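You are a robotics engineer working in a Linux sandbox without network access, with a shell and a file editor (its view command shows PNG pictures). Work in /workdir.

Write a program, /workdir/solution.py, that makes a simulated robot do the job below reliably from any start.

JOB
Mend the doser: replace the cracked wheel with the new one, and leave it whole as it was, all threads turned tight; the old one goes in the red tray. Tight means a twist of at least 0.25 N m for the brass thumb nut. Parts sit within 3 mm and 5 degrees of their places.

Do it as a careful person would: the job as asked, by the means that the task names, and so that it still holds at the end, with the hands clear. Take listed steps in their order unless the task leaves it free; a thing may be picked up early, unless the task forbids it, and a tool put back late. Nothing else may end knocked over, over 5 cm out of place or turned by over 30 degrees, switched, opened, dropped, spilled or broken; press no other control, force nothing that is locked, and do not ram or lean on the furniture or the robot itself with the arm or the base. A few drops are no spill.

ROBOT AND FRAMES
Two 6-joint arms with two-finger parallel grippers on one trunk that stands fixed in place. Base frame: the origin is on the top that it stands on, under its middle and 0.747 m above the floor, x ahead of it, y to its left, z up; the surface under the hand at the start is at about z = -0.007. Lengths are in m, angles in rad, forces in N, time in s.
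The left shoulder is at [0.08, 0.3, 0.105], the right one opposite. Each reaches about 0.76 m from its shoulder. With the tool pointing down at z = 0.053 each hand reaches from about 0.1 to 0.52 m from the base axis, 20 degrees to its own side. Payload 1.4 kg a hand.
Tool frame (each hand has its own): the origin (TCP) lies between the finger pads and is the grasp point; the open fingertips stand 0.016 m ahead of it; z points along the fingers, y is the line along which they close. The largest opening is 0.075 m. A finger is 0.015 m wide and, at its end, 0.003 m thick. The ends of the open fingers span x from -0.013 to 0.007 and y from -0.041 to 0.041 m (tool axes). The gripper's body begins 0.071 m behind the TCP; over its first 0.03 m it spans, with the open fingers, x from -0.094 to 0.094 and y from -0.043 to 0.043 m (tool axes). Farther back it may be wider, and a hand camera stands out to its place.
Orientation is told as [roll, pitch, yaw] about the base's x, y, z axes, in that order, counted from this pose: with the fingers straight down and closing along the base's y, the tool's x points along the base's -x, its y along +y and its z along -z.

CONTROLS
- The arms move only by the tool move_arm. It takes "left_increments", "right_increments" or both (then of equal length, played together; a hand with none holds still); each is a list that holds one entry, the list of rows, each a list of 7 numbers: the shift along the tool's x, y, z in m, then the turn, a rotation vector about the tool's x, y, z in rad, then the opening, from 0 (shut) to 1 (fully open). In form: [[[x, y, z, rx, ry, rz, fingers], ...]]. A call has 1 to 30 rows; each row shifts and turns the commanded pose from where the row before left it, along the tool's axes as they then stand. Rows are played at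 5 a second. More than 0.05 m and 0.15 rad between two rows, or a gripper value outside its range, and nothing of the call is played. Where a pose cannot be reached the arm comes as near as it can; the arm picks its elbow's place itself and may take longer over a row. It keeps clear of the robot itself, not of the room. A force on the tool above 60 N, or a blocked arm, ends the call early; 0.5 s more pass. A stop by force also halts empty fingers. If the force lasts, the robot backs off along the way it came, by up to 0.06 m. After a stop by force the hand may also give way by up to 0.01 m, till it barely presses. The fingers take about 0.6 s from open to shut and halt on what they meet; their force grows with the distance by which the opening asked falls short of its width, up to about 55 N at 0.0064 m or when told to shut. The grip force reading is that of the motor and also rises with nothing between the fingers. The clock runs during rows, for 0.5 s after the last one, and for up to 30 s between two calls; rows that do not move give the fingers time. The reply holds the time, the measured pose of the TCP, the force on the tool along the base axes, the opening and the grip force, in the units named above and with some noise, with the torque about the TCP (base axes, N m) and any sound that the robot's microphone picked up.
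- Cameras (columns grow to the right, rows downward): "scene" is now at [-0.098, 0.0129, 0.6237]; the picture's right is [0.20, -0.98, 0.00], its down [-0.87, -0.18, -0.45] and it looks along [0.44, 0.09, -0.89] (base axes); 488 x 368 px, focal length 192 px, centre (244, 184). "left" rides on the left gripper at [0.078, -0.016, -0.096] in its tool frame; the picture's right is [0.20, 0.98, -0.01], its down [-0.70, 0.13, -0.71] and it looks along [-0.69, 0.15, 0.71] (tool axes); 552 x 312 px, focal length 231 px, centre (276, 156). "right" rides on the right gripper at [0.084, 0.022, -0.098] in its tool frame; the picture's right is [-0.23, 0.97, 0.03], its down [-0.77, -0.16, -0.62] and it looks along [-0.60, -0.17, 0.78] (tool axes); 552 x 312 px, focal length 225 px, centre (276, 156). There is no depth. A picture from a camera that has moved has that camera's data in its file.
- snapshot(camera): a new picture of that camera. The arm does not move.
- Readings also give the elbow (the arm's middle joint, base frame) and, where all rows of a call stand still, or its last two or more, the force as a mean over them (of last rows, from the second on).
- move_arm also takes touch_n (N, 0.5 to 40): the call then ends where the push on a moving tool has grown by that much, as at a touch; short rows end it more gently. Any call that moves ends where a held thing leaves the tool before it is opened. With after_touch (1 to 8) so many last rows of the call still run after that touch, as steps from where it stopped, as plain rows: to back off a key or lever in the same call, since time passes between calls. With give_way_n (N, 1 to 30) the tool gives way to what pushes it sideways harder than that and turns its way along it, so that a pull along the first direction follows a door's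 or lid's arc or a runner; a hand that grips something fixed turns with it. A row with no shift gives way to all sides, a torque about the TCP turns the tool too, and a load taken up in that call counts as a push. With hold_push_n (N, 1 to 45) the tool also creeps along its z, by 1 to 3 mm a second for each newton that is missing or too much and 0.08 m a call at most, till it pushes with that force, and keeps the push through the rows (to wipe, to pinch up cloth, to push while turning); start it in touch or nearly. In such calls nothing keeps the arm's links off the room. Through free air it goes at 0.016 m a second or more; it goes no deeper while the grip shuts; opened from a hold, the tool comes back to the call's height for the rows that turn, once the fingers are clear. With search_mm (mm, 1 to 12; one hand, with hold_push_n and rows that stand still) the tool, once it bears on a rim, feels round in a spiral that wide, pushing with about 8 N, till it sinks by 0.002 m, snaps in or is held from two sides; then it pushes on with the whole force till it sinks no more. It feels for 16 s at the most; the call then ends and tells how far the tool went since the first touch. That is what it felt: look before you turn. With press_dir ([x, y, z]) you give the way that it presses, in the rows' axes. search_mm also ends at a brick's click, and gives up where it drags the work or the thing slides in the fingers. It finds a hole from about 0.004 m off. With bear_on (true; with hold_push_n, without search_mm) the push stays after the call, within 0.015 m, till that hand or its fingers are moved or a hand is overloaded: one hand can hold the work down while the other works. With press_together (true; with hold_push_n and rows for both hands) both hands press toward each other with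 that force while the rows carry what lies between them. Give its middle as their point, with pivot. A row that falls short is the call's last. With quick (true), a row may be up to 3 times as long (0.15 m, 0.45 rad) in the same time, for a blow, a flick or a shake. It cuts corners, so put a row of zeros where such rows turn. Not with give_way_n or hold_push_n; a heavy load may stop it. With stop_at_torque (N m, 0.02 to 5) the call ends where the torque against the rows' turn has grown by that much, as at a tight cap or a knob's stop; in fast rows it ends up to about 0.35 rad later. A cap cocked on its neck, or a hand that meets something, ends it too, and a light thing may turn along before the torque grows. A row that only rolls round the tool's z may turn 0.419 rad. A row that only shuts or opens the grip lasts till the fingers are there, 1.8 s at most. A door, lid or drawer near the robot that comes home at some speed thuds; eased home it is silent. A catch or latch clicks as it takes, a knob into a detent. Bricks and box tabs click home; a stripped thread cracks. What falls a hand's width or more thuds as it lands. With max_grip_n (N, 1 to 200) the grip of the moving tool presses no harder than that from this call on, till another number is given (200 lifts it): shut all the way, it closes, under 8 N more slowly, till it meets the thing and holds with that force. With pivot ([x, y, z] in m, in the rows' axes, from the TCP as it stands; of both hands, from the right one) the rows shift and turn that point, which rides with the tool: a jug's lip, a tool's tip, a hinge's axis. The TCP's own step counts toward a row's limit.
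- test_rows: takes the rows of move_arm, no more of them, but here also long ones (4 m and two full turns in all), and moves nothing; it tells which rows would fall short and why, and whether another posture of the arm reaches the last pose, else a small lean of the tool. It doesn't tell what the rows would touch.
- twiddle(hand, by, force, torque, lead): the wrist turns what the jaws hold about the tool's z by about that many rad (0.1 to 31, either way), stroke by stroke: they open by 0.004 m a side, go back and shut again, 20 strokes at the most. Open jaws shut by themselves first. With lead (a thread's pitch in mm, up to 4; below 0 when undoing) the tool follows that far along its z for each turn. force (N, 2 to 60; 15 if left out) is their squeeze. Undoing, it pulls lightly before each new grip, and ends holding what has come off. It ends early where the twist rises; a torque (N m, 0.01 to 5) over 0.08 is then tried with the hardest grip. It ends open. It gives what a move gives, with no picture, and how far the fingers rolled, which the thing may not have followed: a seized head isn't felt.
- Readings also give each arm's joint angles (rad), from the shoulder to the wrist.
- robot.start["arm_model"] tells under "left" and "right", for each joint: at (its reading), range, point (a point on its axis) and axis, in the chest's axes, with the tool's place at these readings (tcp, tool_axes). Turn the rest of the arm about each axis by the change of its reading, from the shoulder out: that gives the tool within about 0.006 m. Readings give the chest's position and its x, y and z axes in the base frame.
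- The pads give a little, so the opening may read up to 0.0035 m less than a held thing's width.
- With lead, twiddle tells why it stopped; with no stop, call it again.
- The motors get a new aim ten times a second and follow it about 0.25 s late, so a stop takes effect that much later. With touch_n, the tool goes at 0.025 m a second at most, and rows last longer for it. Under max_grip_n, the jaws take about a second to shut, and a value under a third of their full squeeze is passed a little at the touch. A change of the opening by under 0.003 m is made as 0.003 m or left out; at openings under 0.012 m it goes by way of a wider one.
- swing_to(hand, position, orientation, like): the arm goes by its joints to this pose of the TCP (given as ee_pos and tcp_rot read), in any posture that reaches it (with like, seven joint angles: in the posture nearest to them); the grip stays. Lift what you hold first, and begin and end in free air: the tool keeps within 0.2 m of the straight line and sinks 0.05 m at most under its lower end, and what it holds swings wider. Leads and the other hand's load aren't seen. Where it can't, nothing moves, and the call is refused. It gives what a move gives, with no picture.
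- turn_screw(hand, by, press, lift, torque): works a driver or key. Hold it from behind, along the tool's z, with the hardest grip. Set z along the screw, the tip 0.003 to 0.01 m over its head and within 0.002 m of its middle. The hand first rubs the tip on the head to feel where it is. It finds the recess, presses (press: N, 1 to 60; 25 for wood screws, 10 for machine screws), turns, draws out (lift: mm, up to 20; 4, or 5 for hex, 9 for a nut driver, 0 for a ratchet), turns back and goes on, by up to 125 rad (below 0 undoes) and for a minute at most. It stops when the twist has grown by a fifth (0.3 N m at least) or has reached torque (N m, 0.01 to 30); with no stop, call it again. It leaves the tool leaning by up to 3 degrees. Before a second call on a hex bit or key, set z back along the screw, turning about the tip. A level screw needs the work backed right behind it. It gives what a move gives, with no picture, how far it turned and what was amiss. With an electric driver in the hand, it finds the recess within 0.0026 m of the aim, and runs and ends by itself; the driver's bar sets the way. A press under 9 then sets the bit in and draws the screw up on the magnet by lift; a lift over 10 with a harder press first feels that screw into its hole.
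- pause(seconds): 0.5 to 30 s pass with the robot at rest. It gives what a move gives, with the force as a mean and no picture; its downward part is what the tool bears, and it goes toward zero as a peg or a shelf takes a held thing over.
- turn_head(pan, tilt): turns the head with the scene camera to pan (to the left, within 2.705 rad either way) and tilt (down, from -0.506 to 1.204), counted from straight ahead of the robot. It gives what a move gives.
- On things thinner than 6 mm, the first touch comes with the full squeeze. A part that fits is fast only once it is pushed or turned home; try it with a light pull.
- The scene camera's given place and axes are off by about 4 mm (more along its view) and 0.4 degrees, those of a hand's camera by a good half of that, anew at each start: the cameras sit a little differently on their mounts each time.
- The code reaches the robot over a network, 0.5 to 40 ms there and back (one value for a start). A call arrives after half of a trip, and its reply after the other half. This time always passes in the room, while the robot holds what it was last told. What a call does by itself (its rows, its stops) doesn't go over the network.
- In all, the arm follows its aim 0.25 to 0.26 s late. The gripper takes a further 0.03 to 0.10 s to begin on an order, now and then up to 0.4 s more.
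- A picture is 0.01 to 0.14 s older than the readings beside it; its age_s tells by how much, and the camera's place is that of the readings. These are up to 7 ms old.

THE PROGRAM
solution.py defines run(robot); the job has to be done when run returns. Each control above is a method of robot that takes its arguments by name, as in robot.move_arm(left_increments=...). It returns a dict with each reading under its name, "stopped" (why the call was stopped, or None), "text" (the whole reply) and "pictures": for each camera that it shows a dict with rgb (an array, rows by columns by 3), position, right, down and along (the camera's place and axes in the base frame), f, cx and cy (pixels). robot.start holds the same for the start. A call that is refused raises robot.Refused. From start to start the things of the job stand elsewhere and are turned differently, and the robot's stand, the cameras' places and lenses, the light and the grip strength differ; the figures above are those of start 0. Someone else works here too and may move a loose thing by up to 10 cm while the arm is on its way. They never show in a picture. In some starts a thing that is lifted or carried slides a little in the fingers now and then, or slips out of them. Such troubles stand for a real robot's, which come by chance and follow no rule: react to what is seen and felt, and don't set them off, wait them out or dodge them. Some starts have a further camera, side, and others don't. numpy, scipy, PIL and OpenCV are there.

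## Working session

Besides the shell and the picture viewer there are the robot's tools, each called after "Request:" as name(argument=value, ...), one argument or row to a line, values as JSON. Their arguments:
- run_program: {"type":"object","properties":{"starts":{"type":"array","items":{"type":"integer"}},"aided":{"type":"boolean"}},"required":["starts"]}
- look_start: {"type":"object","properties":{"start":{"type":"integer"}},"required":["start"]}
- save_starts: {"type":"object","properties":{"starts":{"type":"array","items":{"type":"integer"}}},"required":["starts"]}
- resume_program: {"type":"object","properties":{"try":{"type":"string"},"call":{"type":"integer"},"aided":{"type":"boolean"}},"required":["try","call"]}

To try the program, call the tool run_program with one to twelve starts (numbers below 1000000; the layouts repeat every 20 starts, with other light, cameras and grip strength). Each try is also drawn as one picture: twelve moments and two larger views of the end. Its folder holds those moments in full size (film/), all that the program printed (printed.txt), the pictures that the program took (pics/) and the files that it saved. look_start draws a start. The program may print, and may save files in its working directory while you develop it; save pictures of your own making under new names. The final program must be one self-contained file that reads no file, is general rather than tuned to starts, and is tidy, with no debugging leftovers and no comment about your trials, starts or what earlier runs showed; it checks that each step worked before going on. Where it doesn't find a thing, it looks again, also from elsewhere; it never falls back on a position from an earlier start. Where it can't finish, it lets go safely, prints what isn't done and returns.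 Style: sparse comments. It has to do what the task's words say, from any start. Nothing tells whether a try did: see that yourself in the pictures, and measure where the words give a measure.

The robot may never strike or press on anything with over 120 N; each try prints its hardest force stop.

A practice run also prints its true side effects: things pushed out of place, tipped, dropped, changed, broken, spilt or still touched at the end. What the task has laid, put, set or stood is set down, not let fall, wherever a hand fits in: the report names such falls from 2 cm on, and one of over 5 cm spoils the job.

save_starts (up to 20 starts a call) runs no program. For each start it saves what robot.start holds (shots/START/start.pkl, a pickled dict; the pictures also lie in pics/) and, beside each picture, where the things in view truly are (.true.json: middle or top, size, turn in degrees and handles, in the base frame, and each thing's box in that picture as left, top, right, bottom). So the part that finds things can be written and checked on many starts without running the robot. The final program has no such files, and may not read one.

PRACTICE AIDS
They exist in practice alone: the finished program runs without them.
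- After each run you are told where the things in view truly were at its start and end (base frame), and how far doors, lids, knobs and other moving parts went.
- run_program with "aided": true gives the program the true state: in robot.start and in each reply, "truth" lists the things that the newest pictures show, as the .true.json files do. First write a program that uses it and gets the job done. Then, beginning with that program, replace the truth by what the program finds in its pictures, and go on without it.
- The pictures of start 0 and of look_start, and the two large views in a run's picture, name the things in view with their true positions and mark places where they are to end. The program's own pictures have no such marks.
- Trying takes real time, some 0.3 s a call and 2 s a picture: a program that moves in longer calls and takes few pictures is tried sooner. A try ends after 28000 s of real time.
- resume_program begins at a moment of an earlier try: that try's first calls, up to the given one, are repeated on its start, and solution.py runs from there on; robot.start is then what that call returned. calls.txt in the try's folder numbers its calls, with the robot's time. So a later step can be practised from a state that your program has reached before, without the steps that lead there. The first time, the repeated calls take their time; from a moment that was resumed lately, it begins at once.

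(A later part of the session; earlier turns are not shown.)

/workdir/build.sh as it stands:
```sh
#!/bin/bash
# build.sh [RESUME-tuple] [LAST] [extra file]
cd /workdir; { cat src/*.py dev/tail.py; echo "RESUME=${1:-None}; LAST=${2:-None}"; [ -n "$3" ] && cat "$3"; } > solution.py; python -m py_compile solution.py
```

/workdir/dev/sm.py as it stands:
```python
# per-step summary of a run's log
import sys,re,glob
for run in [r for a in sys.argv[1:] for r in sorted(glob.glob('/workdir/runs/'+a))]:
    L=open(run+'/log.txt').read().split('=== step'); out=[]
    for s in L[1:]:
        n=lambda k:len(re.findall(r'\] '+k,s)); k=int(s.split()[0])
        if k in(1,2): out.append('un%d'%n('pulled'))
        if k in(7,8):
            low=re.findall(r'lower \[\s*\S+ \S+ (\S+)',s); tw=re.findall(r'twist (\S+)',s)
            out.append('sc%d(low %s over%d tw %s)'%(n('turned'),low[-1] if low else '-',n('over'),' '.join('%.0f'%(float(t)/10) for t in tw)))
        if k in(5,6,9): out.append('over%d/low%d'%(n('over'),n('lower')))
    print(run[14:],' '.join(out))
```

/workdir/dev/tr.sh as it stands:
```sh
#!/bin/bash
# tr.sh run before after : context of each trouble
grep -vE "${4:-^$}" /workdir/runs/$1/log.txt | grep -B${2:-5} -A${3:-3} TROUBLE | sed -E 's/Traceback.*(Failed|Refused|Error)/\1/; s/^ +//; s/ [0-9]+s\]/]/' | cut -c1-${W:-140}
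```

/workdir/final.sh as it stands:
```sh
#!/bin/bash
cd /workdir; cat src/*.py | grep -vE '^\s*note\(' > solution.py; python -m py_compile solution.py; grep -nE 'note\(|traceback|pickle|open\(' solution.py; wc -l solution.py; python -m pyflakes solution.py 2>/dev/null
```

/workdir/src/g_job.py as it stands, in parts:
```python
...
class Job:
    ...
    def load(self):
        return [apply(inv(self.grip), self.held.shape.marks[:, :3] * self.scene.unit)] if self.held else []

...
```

```bash
cd /workdir/dev; cp -r ../src src_032; W=120 ./tr.sh 032_start123 4 14 'settle|spot'; cat > tk.py <<'EOF'
# track of true poses: run name from to
import sys,pickle
last={}
for e in pickle.load(open('/workdir/runs/%s/views.pkl'%sys.argv[1],'rb')):
    if int(sys.argv[3])<=e['call']<=int(sys.argv[4]):
        now=[(t['centre'],t['yaw'],t['tilt']) for t in e['truth'] if sys.argv[2] in t['name']]
        if now and now!=last: print(e['call'],*now); last=now
EOF
python sm.py '032_*' | cut -c1-170
```

```text
[257] lift 0 [-0. -0. 22.1 1.2 3. -2.3] F[-2. -0.6 -3.6] T[-2. -9. -2.] w21.8
[258] lift 0 [ 0.3 -0.2 33.5 0.9 2.1 -0.6] F[ 0.8 0.5 -2.8] T[-1. -4. -3.] w21.8
[259] lift 0 [ 0.3 -0.2 45.6 -0.2 -0.4 0.2] F[ 1.6 -2.1 -0.8] T[ 0. -5. -2.] w21.8
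[260] TEXT ['stopped in row 3 (left hand): the held thing left the tool; the commanded pose is now the measured one']
[260] TROUBLE Failed: the left arm was stopped: stopped in row 3 (left hand): the held thing left the tool; the commande
[277] doser 0.60/221/5.7 [ 6.4 0.9 -1. 2.8 -8. 0.4]
[280] closed 22.4 [-0.3 -0.1 1. -8.7 -5.1 2.2]
[281] lift 0 [-0.1 -0.4 9.5 8.7 3.3 0.7] F[ 0.5 1. -4.8] T[-8. -3. 3.] w22.4
[282] lift 0 [ 0.2 -0.6 20.2 -2.5 -7.3 -6.1] F[ 0.5 0.3 -2.5] T[-5. -7. -4.] w22.4
[283] lift 0 [-0.1 -0.2 29. 6.1 4.5 -1.3] F[-0.8 0.2 -3.8] T[-2. -8. 4.] w22.4
[284] lift 0 [-0.2 -0.1 39.3 4.3 3.4 -1.5] F[-0.2 0.9 -3.7] T[-6. -8. 2.] w22.4
[285] lift 0 [-0.4 0.2 48.3 16. 11.3 -0.3] F[-2.5 2. -5.6] T[-1. -7. 5.] w22.4
[286] lift 0 [-0.5 0.8 56.3 4.5 2.7 -0.9] F[-1.4 -0.1 -3.2] T[-6. -4. 3.] w22.4
[287] held 0.49/142/1.0 0.83/147/1.8 0.83/147/1.8 [ -0.9 -0.6 0.1 -0.2 -0.4 -134.5]
[289] cost 0.0
[291] held 0.80/147/2.6 0.81/146/0.9 0.80/147/2.6 [ 0.2 0.9 0.2 4.7 1.5 -49.1]
[292] lower [ 0.1 -0.7 25.1 5.3 1.3 -2. ] F[0. 1.2 0.6] T[-7. -2. 6.] w22.1
[293] lower [ 0.3 -0.3 14.8 0.7 -0.6 2.1] F[ 0.7 -0.6 1.6] T[-2. 5. 1.] w22.1
[294] lower [-0.4 -0.3 8.7 4.3 -4. 0.2] F[-1.3 -1.6 3.7] T[ -7. -16. 9.] w22.1
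032_start121 un12 un12 over4/low7 over2/low3 sc12(low 5.1 over5 tw 31 38 49 54) sc11(low 6. over3 tw 20 20 41 36 50 50) over2/low6
032_start122 un11 un11 over5/low9 over3/low3 sc11(low 5.6 over2 tw 29 42 55) sc11(low 4.5 over3 tw 36 41 45 52) over2/low5
032_start123 un12 un12 over2/low7 over3/low3 sc13(low 6.4 over2 tw 9 10 6 6 5 8 6 7 1 1 0 7 3 13 19 36 54 50) sc12(low 5.3 over2 tw 7 3 0 4 6 3 4 4 5 5 4 3 3 5 2 34 40 44
032_start126 un10 un10 over2/low11 over2/low3 sc10(low 4.4 over3 tw 39 41 47 65) sc10(low 5.5 over2 tw 37 31 43 50) over3/low5
032_start129 un9 un9 over2/low6 over4/low12 sc9(low 4.5 over3 tw 40 39 42 25 16 32 49 52) sc9(low 3.8 over1 tw 19 13 30 33 42 43 48 56) over2/low6
032_start132 un9 un9 over2/low13 over2/low3 sc9(low 4.2 over2 tw 25 24 28 37 47 50) sc9(low 4.3 over2 tw 18 34 37 50 53) over1/low6
```

```bash
cd /workdir; ./build.sh
```

```text
(no output)
```

Request:
run_program(
  starts=[202,203,204,205,208,209,210,211,213,214,217,218],
  aided=true,
)

```text
start 202: the program ran to its end; ended at 824 s after 610 calls; force stops 0; side effects: none; picture: runs/033_start202/film.png
truly, at the start (base frame, m): new wheel middle [0.177, 0.238, 0.012], turned -133.0 degrees; doser cover middle [0.348, 0.234, 0.091], turned -129.0 degrees; brass thumb nut middle [0.396, 0.293, 0.076], turned -129.0 degrees; brass thumb nut middle [0.299, 0.175, 0.076], turned -129.0 degrees; black doser knob middle [0.347, 0.234, 0.097], turned -129.0 degrees; cracked wheel middle [0.347, 0.234, 0.068], turned -129.0 degrees; red tray top [0.482, 0.469, 0.0], turned -133.0 degrees; red tray middle [0.482, 0.469, 0.008], turned -133.0 degrees; leaflet middle [0.651, 0.121, 0.135], turned -146.0 degrees
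truly, at the end (base frame, m): new wheel middle [0.347, 0.234, 0.068], turned 110.0 degrees; doser cover middle [0.348, 0.235, 0.091], turned -130.0 degrees; brass thumb nut middle [0.396, 0.293, 0.076], turned -166.0 degrees; brass thumb nut middle [0.299, 0.175, 0.076], turned -133.0 degrees; black doser knob middle [0.347, 0.234, 0.097], turned -130.0 degrees; cracked wheel middle [0.482, 0.469, 0.016], turned -123.0 degrees; red tray top [0.482, 0.469, 0.0], turned -133.0 degrees; red tray middle [0.482, 0.469, 0.008], turned -133.0 degrees
The doser is mended.
calls 610 pics 67 clock 824.5 real 894

start 203: the program ran to its end; ended at 832 s after 575 calls; force stops 0; side effects: none; picture: runs/033_start203/film.png
truly, at the start (base frame, m): doser cover middle [0.199, 0.229, 0.087], turned -97.0 degrees; red tray top [0.232, 0.502, -0.005], turned -96.0 degrees; leaflet middle [0.481, 0.301, 0.131], turned -111.0 degrees; red tray middle [0.232, 0.502, 0.003], turned -96.0 degrees; sealed noodle cup middle [0.471, -0.622, 0.301], turned -95.0 degrees
truly, at the end (base frame, m): new wheel middle [0.198, 0.229, 0.064], turned -156.0 degrees; doser cover middle [0.199, 0.229, 0.087], turned -97.0 degrees; brass thumb nut middle [0.207, 0.306, 0.073], turned 163.0 degrees; brass thumb nut middle [0.189, 0.151, 0.073], turned -81.0 degrees; black doser knob middle [0.198, 0.229, 0.094], turned -96.0 degrees; cracked wheel middle [0.236, 0.504, 0.012], turned -46.0 degrees; red tray top [0.232, 0.502, -0.005], turned -96.0 degrees; red tray middle [0.232, 0.502, 0.003], turned -96.0 degrees; leaflet middle [0.481, 0.301, 0.131], turned -111.0 degrees; sealed noodle cup middle [0.471, -0.622, 0.301], turned -95.0 degrees; sealed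 noodle cup middle [0.451, -0.788, 0.301], turned -95.0 degrees
The doser is mended.
calls 575 pics 60 clock 831.7 real 912

start 204: the program ran to its end; ended at 762 s after 551 calls; force stops 0; side effects: none; picture: runs/033_start204/film.png
truly, at the start (base frame, m): doser cover middle [0.299, 0.166, 0.092], turned -132.0 degrees; brass thumb nut middle [0.348, 0.221, 0.078], turned -132.0 degrees; red tray top [0.478, 0.385, 0.004], turned -121.0 degrees; red tray middle [0.478, 0.385, 0.012], turned -121.0 degrees; leaflet middle [0.602, -0.017, 0.13], turned -125.0 degrees
truly, at the end (base frame, m): new wheel middle [0.299, 0.166, 0.07], turned -72.0 degrees; doser cover middle [0.3, 0.166, 0.092], turned -132.0 degrees; brass thumb nut middle [0.348, 0.221, 0.078], turned 104.0 degrees; brass thumb nut middle [0.249, 0.111, 0.078], turned 111.0 degrees; black doser knob middle [0.299, 0.166, 0.098], turned -131.0 degrees; cracked wheel middle [0.477, 0.385, 0.02], turned -90.0 degrees; red tray top [0.478, 0.385, 0.004], turned -121.0 degrees; red tray middle [0.478, 0.385, 0.012], turned -121.0 degrees
The doser is mended.
calls 551 pics 64 clock 762.0 real 826

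start 205: the program ran to its end; ended at 740 s after 528 calls; force stops 0; side effects: none; picture: runs/033_start205/film.png
truly, at the start (base frame, m): new wheel middle [0.353, -0.131, 0.014], turned 57.0 degrees; doser cover middle [0.31, -0.322, 0.091], turned 142.0 degrees; brass thumb nut middle [0.37, -0.369, 0.077], turned 142.0 degrees; brass thumb nut middle [0.251, -0.275, 0.077], turned 142.0 degrees; black doser knob middle [0.31, -0.322, 0.097], turned 142.0 degrees; cracked wheel middle [0.31, -0.322, 0.069], turned 142.0 degrees; red tray middle [0.569, -0.465, 0.01], turned 137.0 degrees; leaflet middle [0.209, -0.623, 0.127], turned 137.0 degrees
truly, at the end (base frame, m): new wheel middle [0.31, -0.322, 0.069], turned 81.0 degrees; doser cover middle [0.311, -0.322, 0.091], turned 142.0 degrees; brass thumb nut middle [0.251, -0.275, 0.077], turned 146.0 degrees; black doser knob middle [0.31, -0.322, 0.097], turned 142.0 degrees; cracked wheel middle [0.569, -0.465, 0.018], turned -94.0 degrees; leaflet middle [0.209, -0.623, 0.127], turned 137.0 degrees; red tray middle [0.569, -0.465, 0.01], turned 137.0 degrees
The doser is mended.
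calls 528 pics 59 clock 740.1 real 877

start 208: the program ran to its end; ended at 803 s after 586 calls; force stops 0; side effects: none; picture: runs/033_start208/film.png
truly, at the start (base frame, m): new wheel middle [0.154, -0.039, 0.009], turned -30.0 degrees; doser cover middle [0.368, 0.219, 0.085], turned -139.0 degrees; brass thumb nut middle [0.424, 0.268, 0.071], turned -139.0 degrees; brass thumb nut middle [0.311, 0.171, 0.071], turned -139.0 degrees; black doser knob middle [0.368, 0.22, 0.091], turned -139.0 degrees; cracked wheel middle [0.368, 0.22, 0.063], turned -139.0 degrees; red tray middle [0.543, 0.44, 0.006], turned -140.0 degrees; leaflet middle [0.637, -0.025, 0.126], turned -141.0 degrees
truly, at the end (base frame, m): new wheel middle [0.368, 0.22, 0.063], turned -19.0 degrees; doser cover middle [0.367, 0.219, 0.085], turned -139.0 degrees; brass thumb nut middle [0.424, 0.268, 0.071], turned 137.0 degrees; brass thumb nut middle [0.311, 0.171, 0.071], turned 165.0 degrees; black doser knob middle [0.368, 0.22, 0.091], turned -139.0 degrees; cracked wheel middle [0.541, 0.442, 0.013], turned -166.0 degrees; red tray top [0.543, 0.44, -0.003], turned -140.0 degrees; red tray middle [0.543, 0.44, 0.006], turned -140.0 degrees
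The doser is mended.
calls 586 pics 61 clock 803.1 real 948

start 209: the program ran to its end; ended at 675 s after 471 calls; force stops 0; side effects: none; picture: runs/033_start209/film.png
truly, at the start (base frame, m): new wheel middle [0.359, -0.249, 0.01], turned -87.0 degrees; doser cover middle [0.312, -0.069, 0.089], turned -86.0 degrees; brass thumb nut middle [0.306, 0.008, 0.075], turned -86.0 degrees; brass thumb nut middle [0.317, -0.147, 0.075], turned -86.0 degrees; black doser knob middle [0.312, -0.069, 0.096], turned -86.0 degrees; cracked wheel middle [0.312, -0.069, 0.066], turned -86.0 degrees; red tray top [0.277, 0.207, -0.003], turned -75.0 degrees; red tray middle [0.277, 0.207, 0.006], turned -75.0 degrees; leaflet middle [0.609, -0.011, 0.123], turned -84.0 degrees
truly, at the end (base frame, m): 
Trouble: the right arm was stopped: stopped in row 8 (right hand): the held thing left the tool; the commanded pose is now the measured one.
Trouble: there is no clear way for the hand.
Trouble: there is no clear way for the hand.
Trouble: there is no clear way for the hand.
Trouble: there is no clear way for the hand.
Stopped: five tries with the right thumb nut came to nothing.
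Not done: screw tight the right thumb nut; put on the knob.
calls 471 pics 72 clock 674.7 real 764

start 210: the program ran to its end; ended at 842 s after 584 calls; force stops 0; side effects: none; picture: runs/033_start210/film.png
truly, at the start (base frame, m): new wheel middle [0.158, -0.207, 0.009], turned 93.0 degrees; doser cover middle [0.314, -0.095, 0.091], turned -88.0 degrees; brass thumb nut middle [0.311, -0.015, 0.076], turned -88.0 degrees; brass thumb nut middle [0.317, -0.175, 0.076], turned -88.0 degrees; black doser knob middle [0.314, -0.095, 0.097], turned -88.0 degrees; cracked wheel middle [0.314, -0.095, 0.067], turned -88.0 degrees; red tray top [0.268, 0.157, -0.004], turned -96.0 degrees; red tray middle [0.268, 0.157, 0.004], turned -96.0 degrees; leaflet middle [0.651, -0.033, 0.122], turned -84.0 degrees
truly, at the end (base frame, m): new wheel middle [0.314, -0.095, 0.067], turned 92.0 degrees; doser cover middle [0.314, -0.095, 0.091], turned -88.0 degrees; brass thumb nut middle [0.311, -0.015, 0.076], turned -127.0 degrees; brass thumb nut middle [0.317, -0.175, 0.076], turned -85.0 degrees; black doser knob middle [0.314, -0.095, 0.097], turned -87.0 degrees; cracked wheel middle [0.268, 0.161, 0.013], turned -46.0 degrees; red tray top [0.268, 0.157, -0.004], turned -96.0 degrees; red tray middle [0.268, 0.157, 0.004], turned -96.0 degrees
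The doser is mended.
calls 584 pics 61 clock 842.3 real 919

start 211: the program ran to its end; ended at 704 s after 514 calls; force stops 0; side effects: none; picture: runs/033_start211/film.png
truly, at the start (base frame, m): new wheel middle [0.3, -0.279, 0.01], turned 91.0 degrees; doser cover middle [0.313, -0.068, 0.092], turned -85.0 degrees; brass thumb nut middle [0.306, 0.012, 0.077], turned -85.0 degrees; brass thumb nut middle [0.319, -0.148, 0.077], turned -85.0 degrees; black doser knob middle [0.313, -0.068, 0.099], turned -85.0 degrees; cracked wheel middle [0.313, -0.068, 0.068], turned -85.0 degrees; red tray top [0.264, 0.181, -0.003], turned -81.0 degrees; red tray middle [0.264, 0.181, 0.006], turned -81.0 degrees; leaflet middle [0.598, -0.022, 0.132], turned -94.0 degrees
truly, at the end (base frame, m): new wheel middle [0.313, -0.068, 0.068], turned 94.0 degrees; doser cover middle [0.313, -0.068, 0.092], turned -85.0 degrees; brass thumb nut middle [0.306, 0.012, 0.077], turned -77.0 degrees; brass thumb nut middle [0.319, -0.148, 0.077], turned 151.0 degrees; black doser knob middle [0.313, -0.068, 0.099], turned -85.0 degrees; cracked wheel middle [0.264, 0.187, 0.014], turned -53.0 degrees; red tray top [0.264, 0.181, -0.003], turned -81.0 degrees; red tray middle [0.264, 0.181, 0.006], turned -81.0 degrees
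The doser is mended.
calls 514 pics 58 clock 704.3 real 826

start 213: the program ran to its end; ended at 816 s after 598 calls; force stops 0; side effects: none; picture: runs/033_start213/film.png
truly, at the start (base frame, m): new wheel middle [0.184, -0.025, 0.011], turned -68.0 degrees; doser cover middle [0.321, 0.164, 0.089], turned -138.0 degrees; brass thumb nut middle [0.377, 0.215, 0.075], turned -138.0 degrees; brass thumb nut middle [0.264, 0.114, 0.075], turned -138.0 degrees; black doser knob middle [0.32, 0.164, 0.095], turned -138.0 degrees; cracked wheel middle [0.32, 0.164, 0.066], turned -138.0 degrees; red tray top [0.519, 0.382, -0.001], turned -147.0 degrees; red tray middle [0.519, 0.382, 0.008], turned -147.0 degrees; leaflet middle [0.601, -0.019, 0.128], turned -123.0 degrees
truly, at the end (base frame, m): new wheel middle [0.32, 0.165, 0.066], turned -18.0 degrees; doser cover middle [0.32, 0.165, 0.089], turned -138.0 degrees; brass thumb nut middle [0.377, 0.215, 0.075], turned -134.0 degrees; brass thumb nut middle [0.264, 0.114, 0.075], turned 98.0 degrees; black doser knob middle [0.32, 0.164, 0.095], turned -138.0 degrees; cracked wheel middle [0.521, 0.382, 0.015], turned -77.0 degrees; red tray top [0.519, 0.382, -0.001], turned -147.0 degrees; red tray middle [0.519, 0.382, 0.008], turned -147.0 degrees
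The doser is mended.
calls 598 pics 62 clock 816.5 real 922

start 214: the program ran to its end; ended at 776 s after 600 calls; force stops 0; side effects: none; picture: runs/033_start214/film.png
truly, at the start (base frame, m): doser cover middle [0.3, 0.135, 0.097], turned -137.0 degrees; brass thumb nut middle [0.358, 0.189, 0.082], turned -137.0 degrees; cracked wheel middle [0.3, 0.135, 0.073], turned -137.0 degrees; red tray top [0.469, 0.368, 0.003], turned -135.0 degrees; red tray middle [0.469, 0.368, 0.011], turned -135.0 degrees; leaflet middle [0.563, -0.063, 0.122], turned -141.0 degrees
truly, at the end (base frame, m): new wheel middle [0.3, 0.135, 0.073], turned 43.0 degrees; doser cover middle [0.3, 0.135, 0.097], turned -137.0 degrees; brass thumb nut middle [0.358, 0.189, 0.082], turned -108.0 degrees; brass thumb nut middle [0.242, 0.081, 0.082], turned -135.0 degrees; black doser knob middle [0.3, 0.135, 0.104], turned -136.0 degrees; cracked wheel middle [0.466, 0.367, 0.02], turned -85.0 degrees; red tray top [0.469, 0.368, 0.003], turned -135.0 degrees; red tray middle [0.469, 0.368, 0.011], turned -135.0 degrees; leaflet middle [0.563, -0.063, 0.122], turned -141.0 degrees
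The doser is mended.
calls 600 pics 62 clock 776.3 real 888

start 217: the program ran to its end; ended at 731 s after 543 calls; force stops 0; side effects: none; picture: runs/033_start217/film.png
truly, at the start (base frame, m): new wheel middle [0.395, -0.307, 0.009], turned -93.0 degrees; red tray top [0.248, 0.187, -0.003], turned -80.0 degrees; red tray middle [0.248, 0.187, 0.005], turned -80.0 degrees; leaflet middle [0.573, -0.066, 0.121], turned -76.0 degrees
truly, at the end (base frame, m): new wheel middle [0.281, -0.098, 0.066], turned -85.0 degrees; doser cover middle [0.282, -0.098, 0.089], turned -85.0 degrees; brass thumb nut middle [0.274, -0.02, 0.074], turned 118.0 degrees; black doser knob middle [0.281, -0.098, 0.095], turned -84.0 degrees; cracked wheel middle [0.248, 0.189, 0.013], turned -69.0 degrees; red tray top [0.248, 0.187, -0.003], turned -80.0 degrees; red tray middle [0.248, 0.187, 0.005], turned -80.0 degrees
The doser is mended.
calls 543 pics 63 clock 731.5 real 812

start 218: the program ran to its end; ended at 749 s after 538 calls; force stops 0; side effects: none; picture: runs/033_start218/film.png
truly, at the start (base frame, m): new wheel middle [0.306, -0.392, 0.007], turned 127.0 degrees; red tray middle [0.22, 0.18, 0.003], turned -76.0 degrees; leaflet middle [0.574, -0.125, 0.125], turned -83.0 degrees
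truly, at the end (base frame, m): new wheel middle [0.292, -0.09, 0.063], turned 157.0 degrees; doser cover middle [0.292, -0.09, 0.087], turned -83.0 degrees; brass thumb nut middle [0.282, -0.012, 0.072], turned -109.0 degrees; black doser knob middle [0.292, -0.09, 0.093], turned -83.0 degrees; cracked wheel middle [0.218, 0.182, 0.011], turned -66.0 degrees; red tray top [0.22, 0.18, -0.006], turned -76.0 degrees; red tray middle [0.22, 0.18, 0.003], turned -76.0 degrees
The doser is mended.
calls 538 pics 62 clock 749.2 real 847
```

```bash
cd /workdir; ls; ls dev; wc -l src/*; cd dev; ./tr.sh 033_start209 30 30 | cut -c1-260
```

```text
__pycache__
build.sh
data
dev
final.sh
pics
runs
shots
solution.py
src
start0
summ.py
a_.py
an1.py
an2.py
an3.py
bundle.py
cal.pkl
cal1.py
cal2.py
cal3.py
cal4.py
collect.py
common.py
e_.py
ed.py
ev.py
exp1.py
exp2.py
fitfinger.py
fitwheel.py
geom.pkl
gr.py
kin.py
lg.sh
lib0.py
lib1.py
mkcache.py
mount.pkl
moved.py
sheet.py
show.py
sight.pkl
sm.py
src_019
src_023
src_032
t1.py
t10.py
t2.py
t3.py
t4.py
t5.py
t6.py
t7.py
t8.py
t9.py
tail.py
tk.py
tr.sh
tri.py
v.py
vis0.py
ws.py
x1.py
x2.py
x3.py
x4.py
x5.py
x6.py
  154 src/a_base.py
  231 src/b_vision.py
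   71 src/c_shapes.py
  217 src/d_arm.py
  252 src/e_scene.py
  127 src/f_plan.py
  567 src/g_job.py
 1619 total
[388] settle [-0.5 -1.2 -0.6 -6.8 3.6 -3.1]
[389] settle [ 0.2 0. -0.8 -0.1 -0.5 0.8]
[390] closed 24.2 [ 0. 0.4 1.3 -0.1 -2.3 2675.7]
[391] turned [-0.2 0.3 0.4] 0.0 F[6.2 7.4 4.5] T[-46. 17. 7.] w24.2
[394] settle [-0.2 -0.6 0.8 1. -0.9 -1.6]
[395] closed 24.2 [ 0.5 0.6 -0.7 0.6 0.6 2677.6]
[396] TEXT ['stopped in row 10 (right hand): the torque grew by the amount asked; the commanded pose is now the measured one']
[396] turned [-1.3 0.5 -0.8] 0.0 F[-3.9 -5.1 -0.2] T[ 41. -1. -27.] w23.4
[399] settle [ 1.1 0.5 0.6 0.1 -5. 0.2]
[400] settle [-0. 0.9 -0. 2.7 1.7 0.2]
[401] closed 24.2 [ 1.3 0.1 0.4 -4.7 -6.1 2674.6]
[403] twist 230.0 [ 0.4 0.5 -0.3] F[-2.7 -3.6 -0.3] T[-24. 4. 23.] w24.2
[405] twist 320.0 [-0.1 0.2 -0.5] F[-2.3 -3.3 0.2] T[-34. 12. 32.] w24.2
[407] twist 380.0 [-0.1 0.5 -0.2] F[-1.5 -3.9 0.2] T[-20. 15. 38.] w24.2
[409] twist 310.0 [-1.1 0.9 -0.4] F[-3.2 -5.5 0. ] T[12. -3. 31.] w23.8
[411] twist 320.0 [-1.6 0.7 -0.7] F[-3.3 -4.8 0.6] T[-20. 24. 32.] w23.8
[413] twist 380.0 [-1.7 1. -0.7] F[-3.3 -3.3 0.7] T[-27. 22. 38.] w23.4
[415] twist 470.0 [-1.5 1.7 -0.5] F[-2.7 -4.5 0.2] T[-26. 32. 47.] w23.4
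[417] twist 580.0 [-1.7 1.4 -0.8] F[-3.7 -3.9 -0.9] T[-28. 27. 58.] w23.8
[420] off seat 0.71/213/1.8 0.79/63/0.4 [ 0. -0.1 0.2 3. 2.8 -0. ] 0.9
[420] === step 8 screw_on right thumb nut
[422] lying 0.90/63/0.5 [-1.6 0.2 -0.1 -0.2 0.1 0.7]
[423] settle [-1.1 -0.3 -0.8 0.4 4.4 4.1]
[424] settle [-0.9 -0.8 -0.9 -3.9 0.8 -1.5]
[425] settle [ 0.9 0.8 0.5 2.6 -1.1 3.2]
[426] settle [-0.6 -0.3 -0.8 -1.6 0.1 2.9]
[427] closed 24.2 [ 0.5 0.1 0.7 1. 0.1 -2.9]
[429] held 0.76/32/0.4 0.80/32/0.5 0.76/32/0.4 [ 0. -0.1 0.1 -5.7 1.9 -0. ]
[429] cost 0.6
[430] TEXT ['stopped in row 8 (right hand): the held thing left the tool; the commanded pose is now the measured one']
[430] TROUBLE Failed: the right arm was stopped: stopped in row 8 (right hand): the held thing left the tool; the commanded pose is now the 
[433] spot red tray 0.75/97/0.9 0.39/66/2.3
[435] spot cracked wheel 0.87/177/3.6 0.24/99/1.2 0.23/143/1.8
[437] spot right thumb nut 0.40/64/0.6 0.38/63/0.9 0.20/64/2.5
[439] spot right thumb nut 0.11/54/0.6 0.11/64/1.1
[441] spot right thumb nut 0.83/64/0.3 0.59/64/1.4
[443] spot knob 0.80/82/0.4 0.20/60/2.2 0.16/74/1.8
[443] TROUBLE Failed: there is no clear way for the hand
[446] spot red tray 0.76/97/1.3 0.35/75/1.8
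[448] spot cracked wheel 0.85/187/3.5 0.20/129/2.6 0.19/121/2.1
[450] spot right thumb nut 0.81/64/0.6
[452] spot knob 0.79/82/0.2 0.18/65/1.4 0.17/71/1.6
[452] TROUBLE Failed: there is no clear way for the hand
[455] spot red tray 0.77/97/1.1 0.45/42/2.1
[457] spot cracked wheel 0.87/179/3.7 0.21/149/1.8 0.20/125/2.3
[459] spot right thumb nut 0.81/64/0.5
[461] spot knob 0.80/82/0.4 0.20/73/1.7 0.18/80/0.8
[461] TROUBLE Failed: there is no clear way for the hand
[464] spot red tray 0.79/97/1.2 0.36/70/1.1
[466] spot cracked wheel 0.87/176/3.4 0.22/120/0.7 0.20/159/1.3
[468] spot right thumb nut 0.82/64/0.4
[470] spot knob 0.75/82/0.4 0.19/80/0.8 0.18/70/2.2
[470] TROUBLE Failed: there is no clear way for the hand
```

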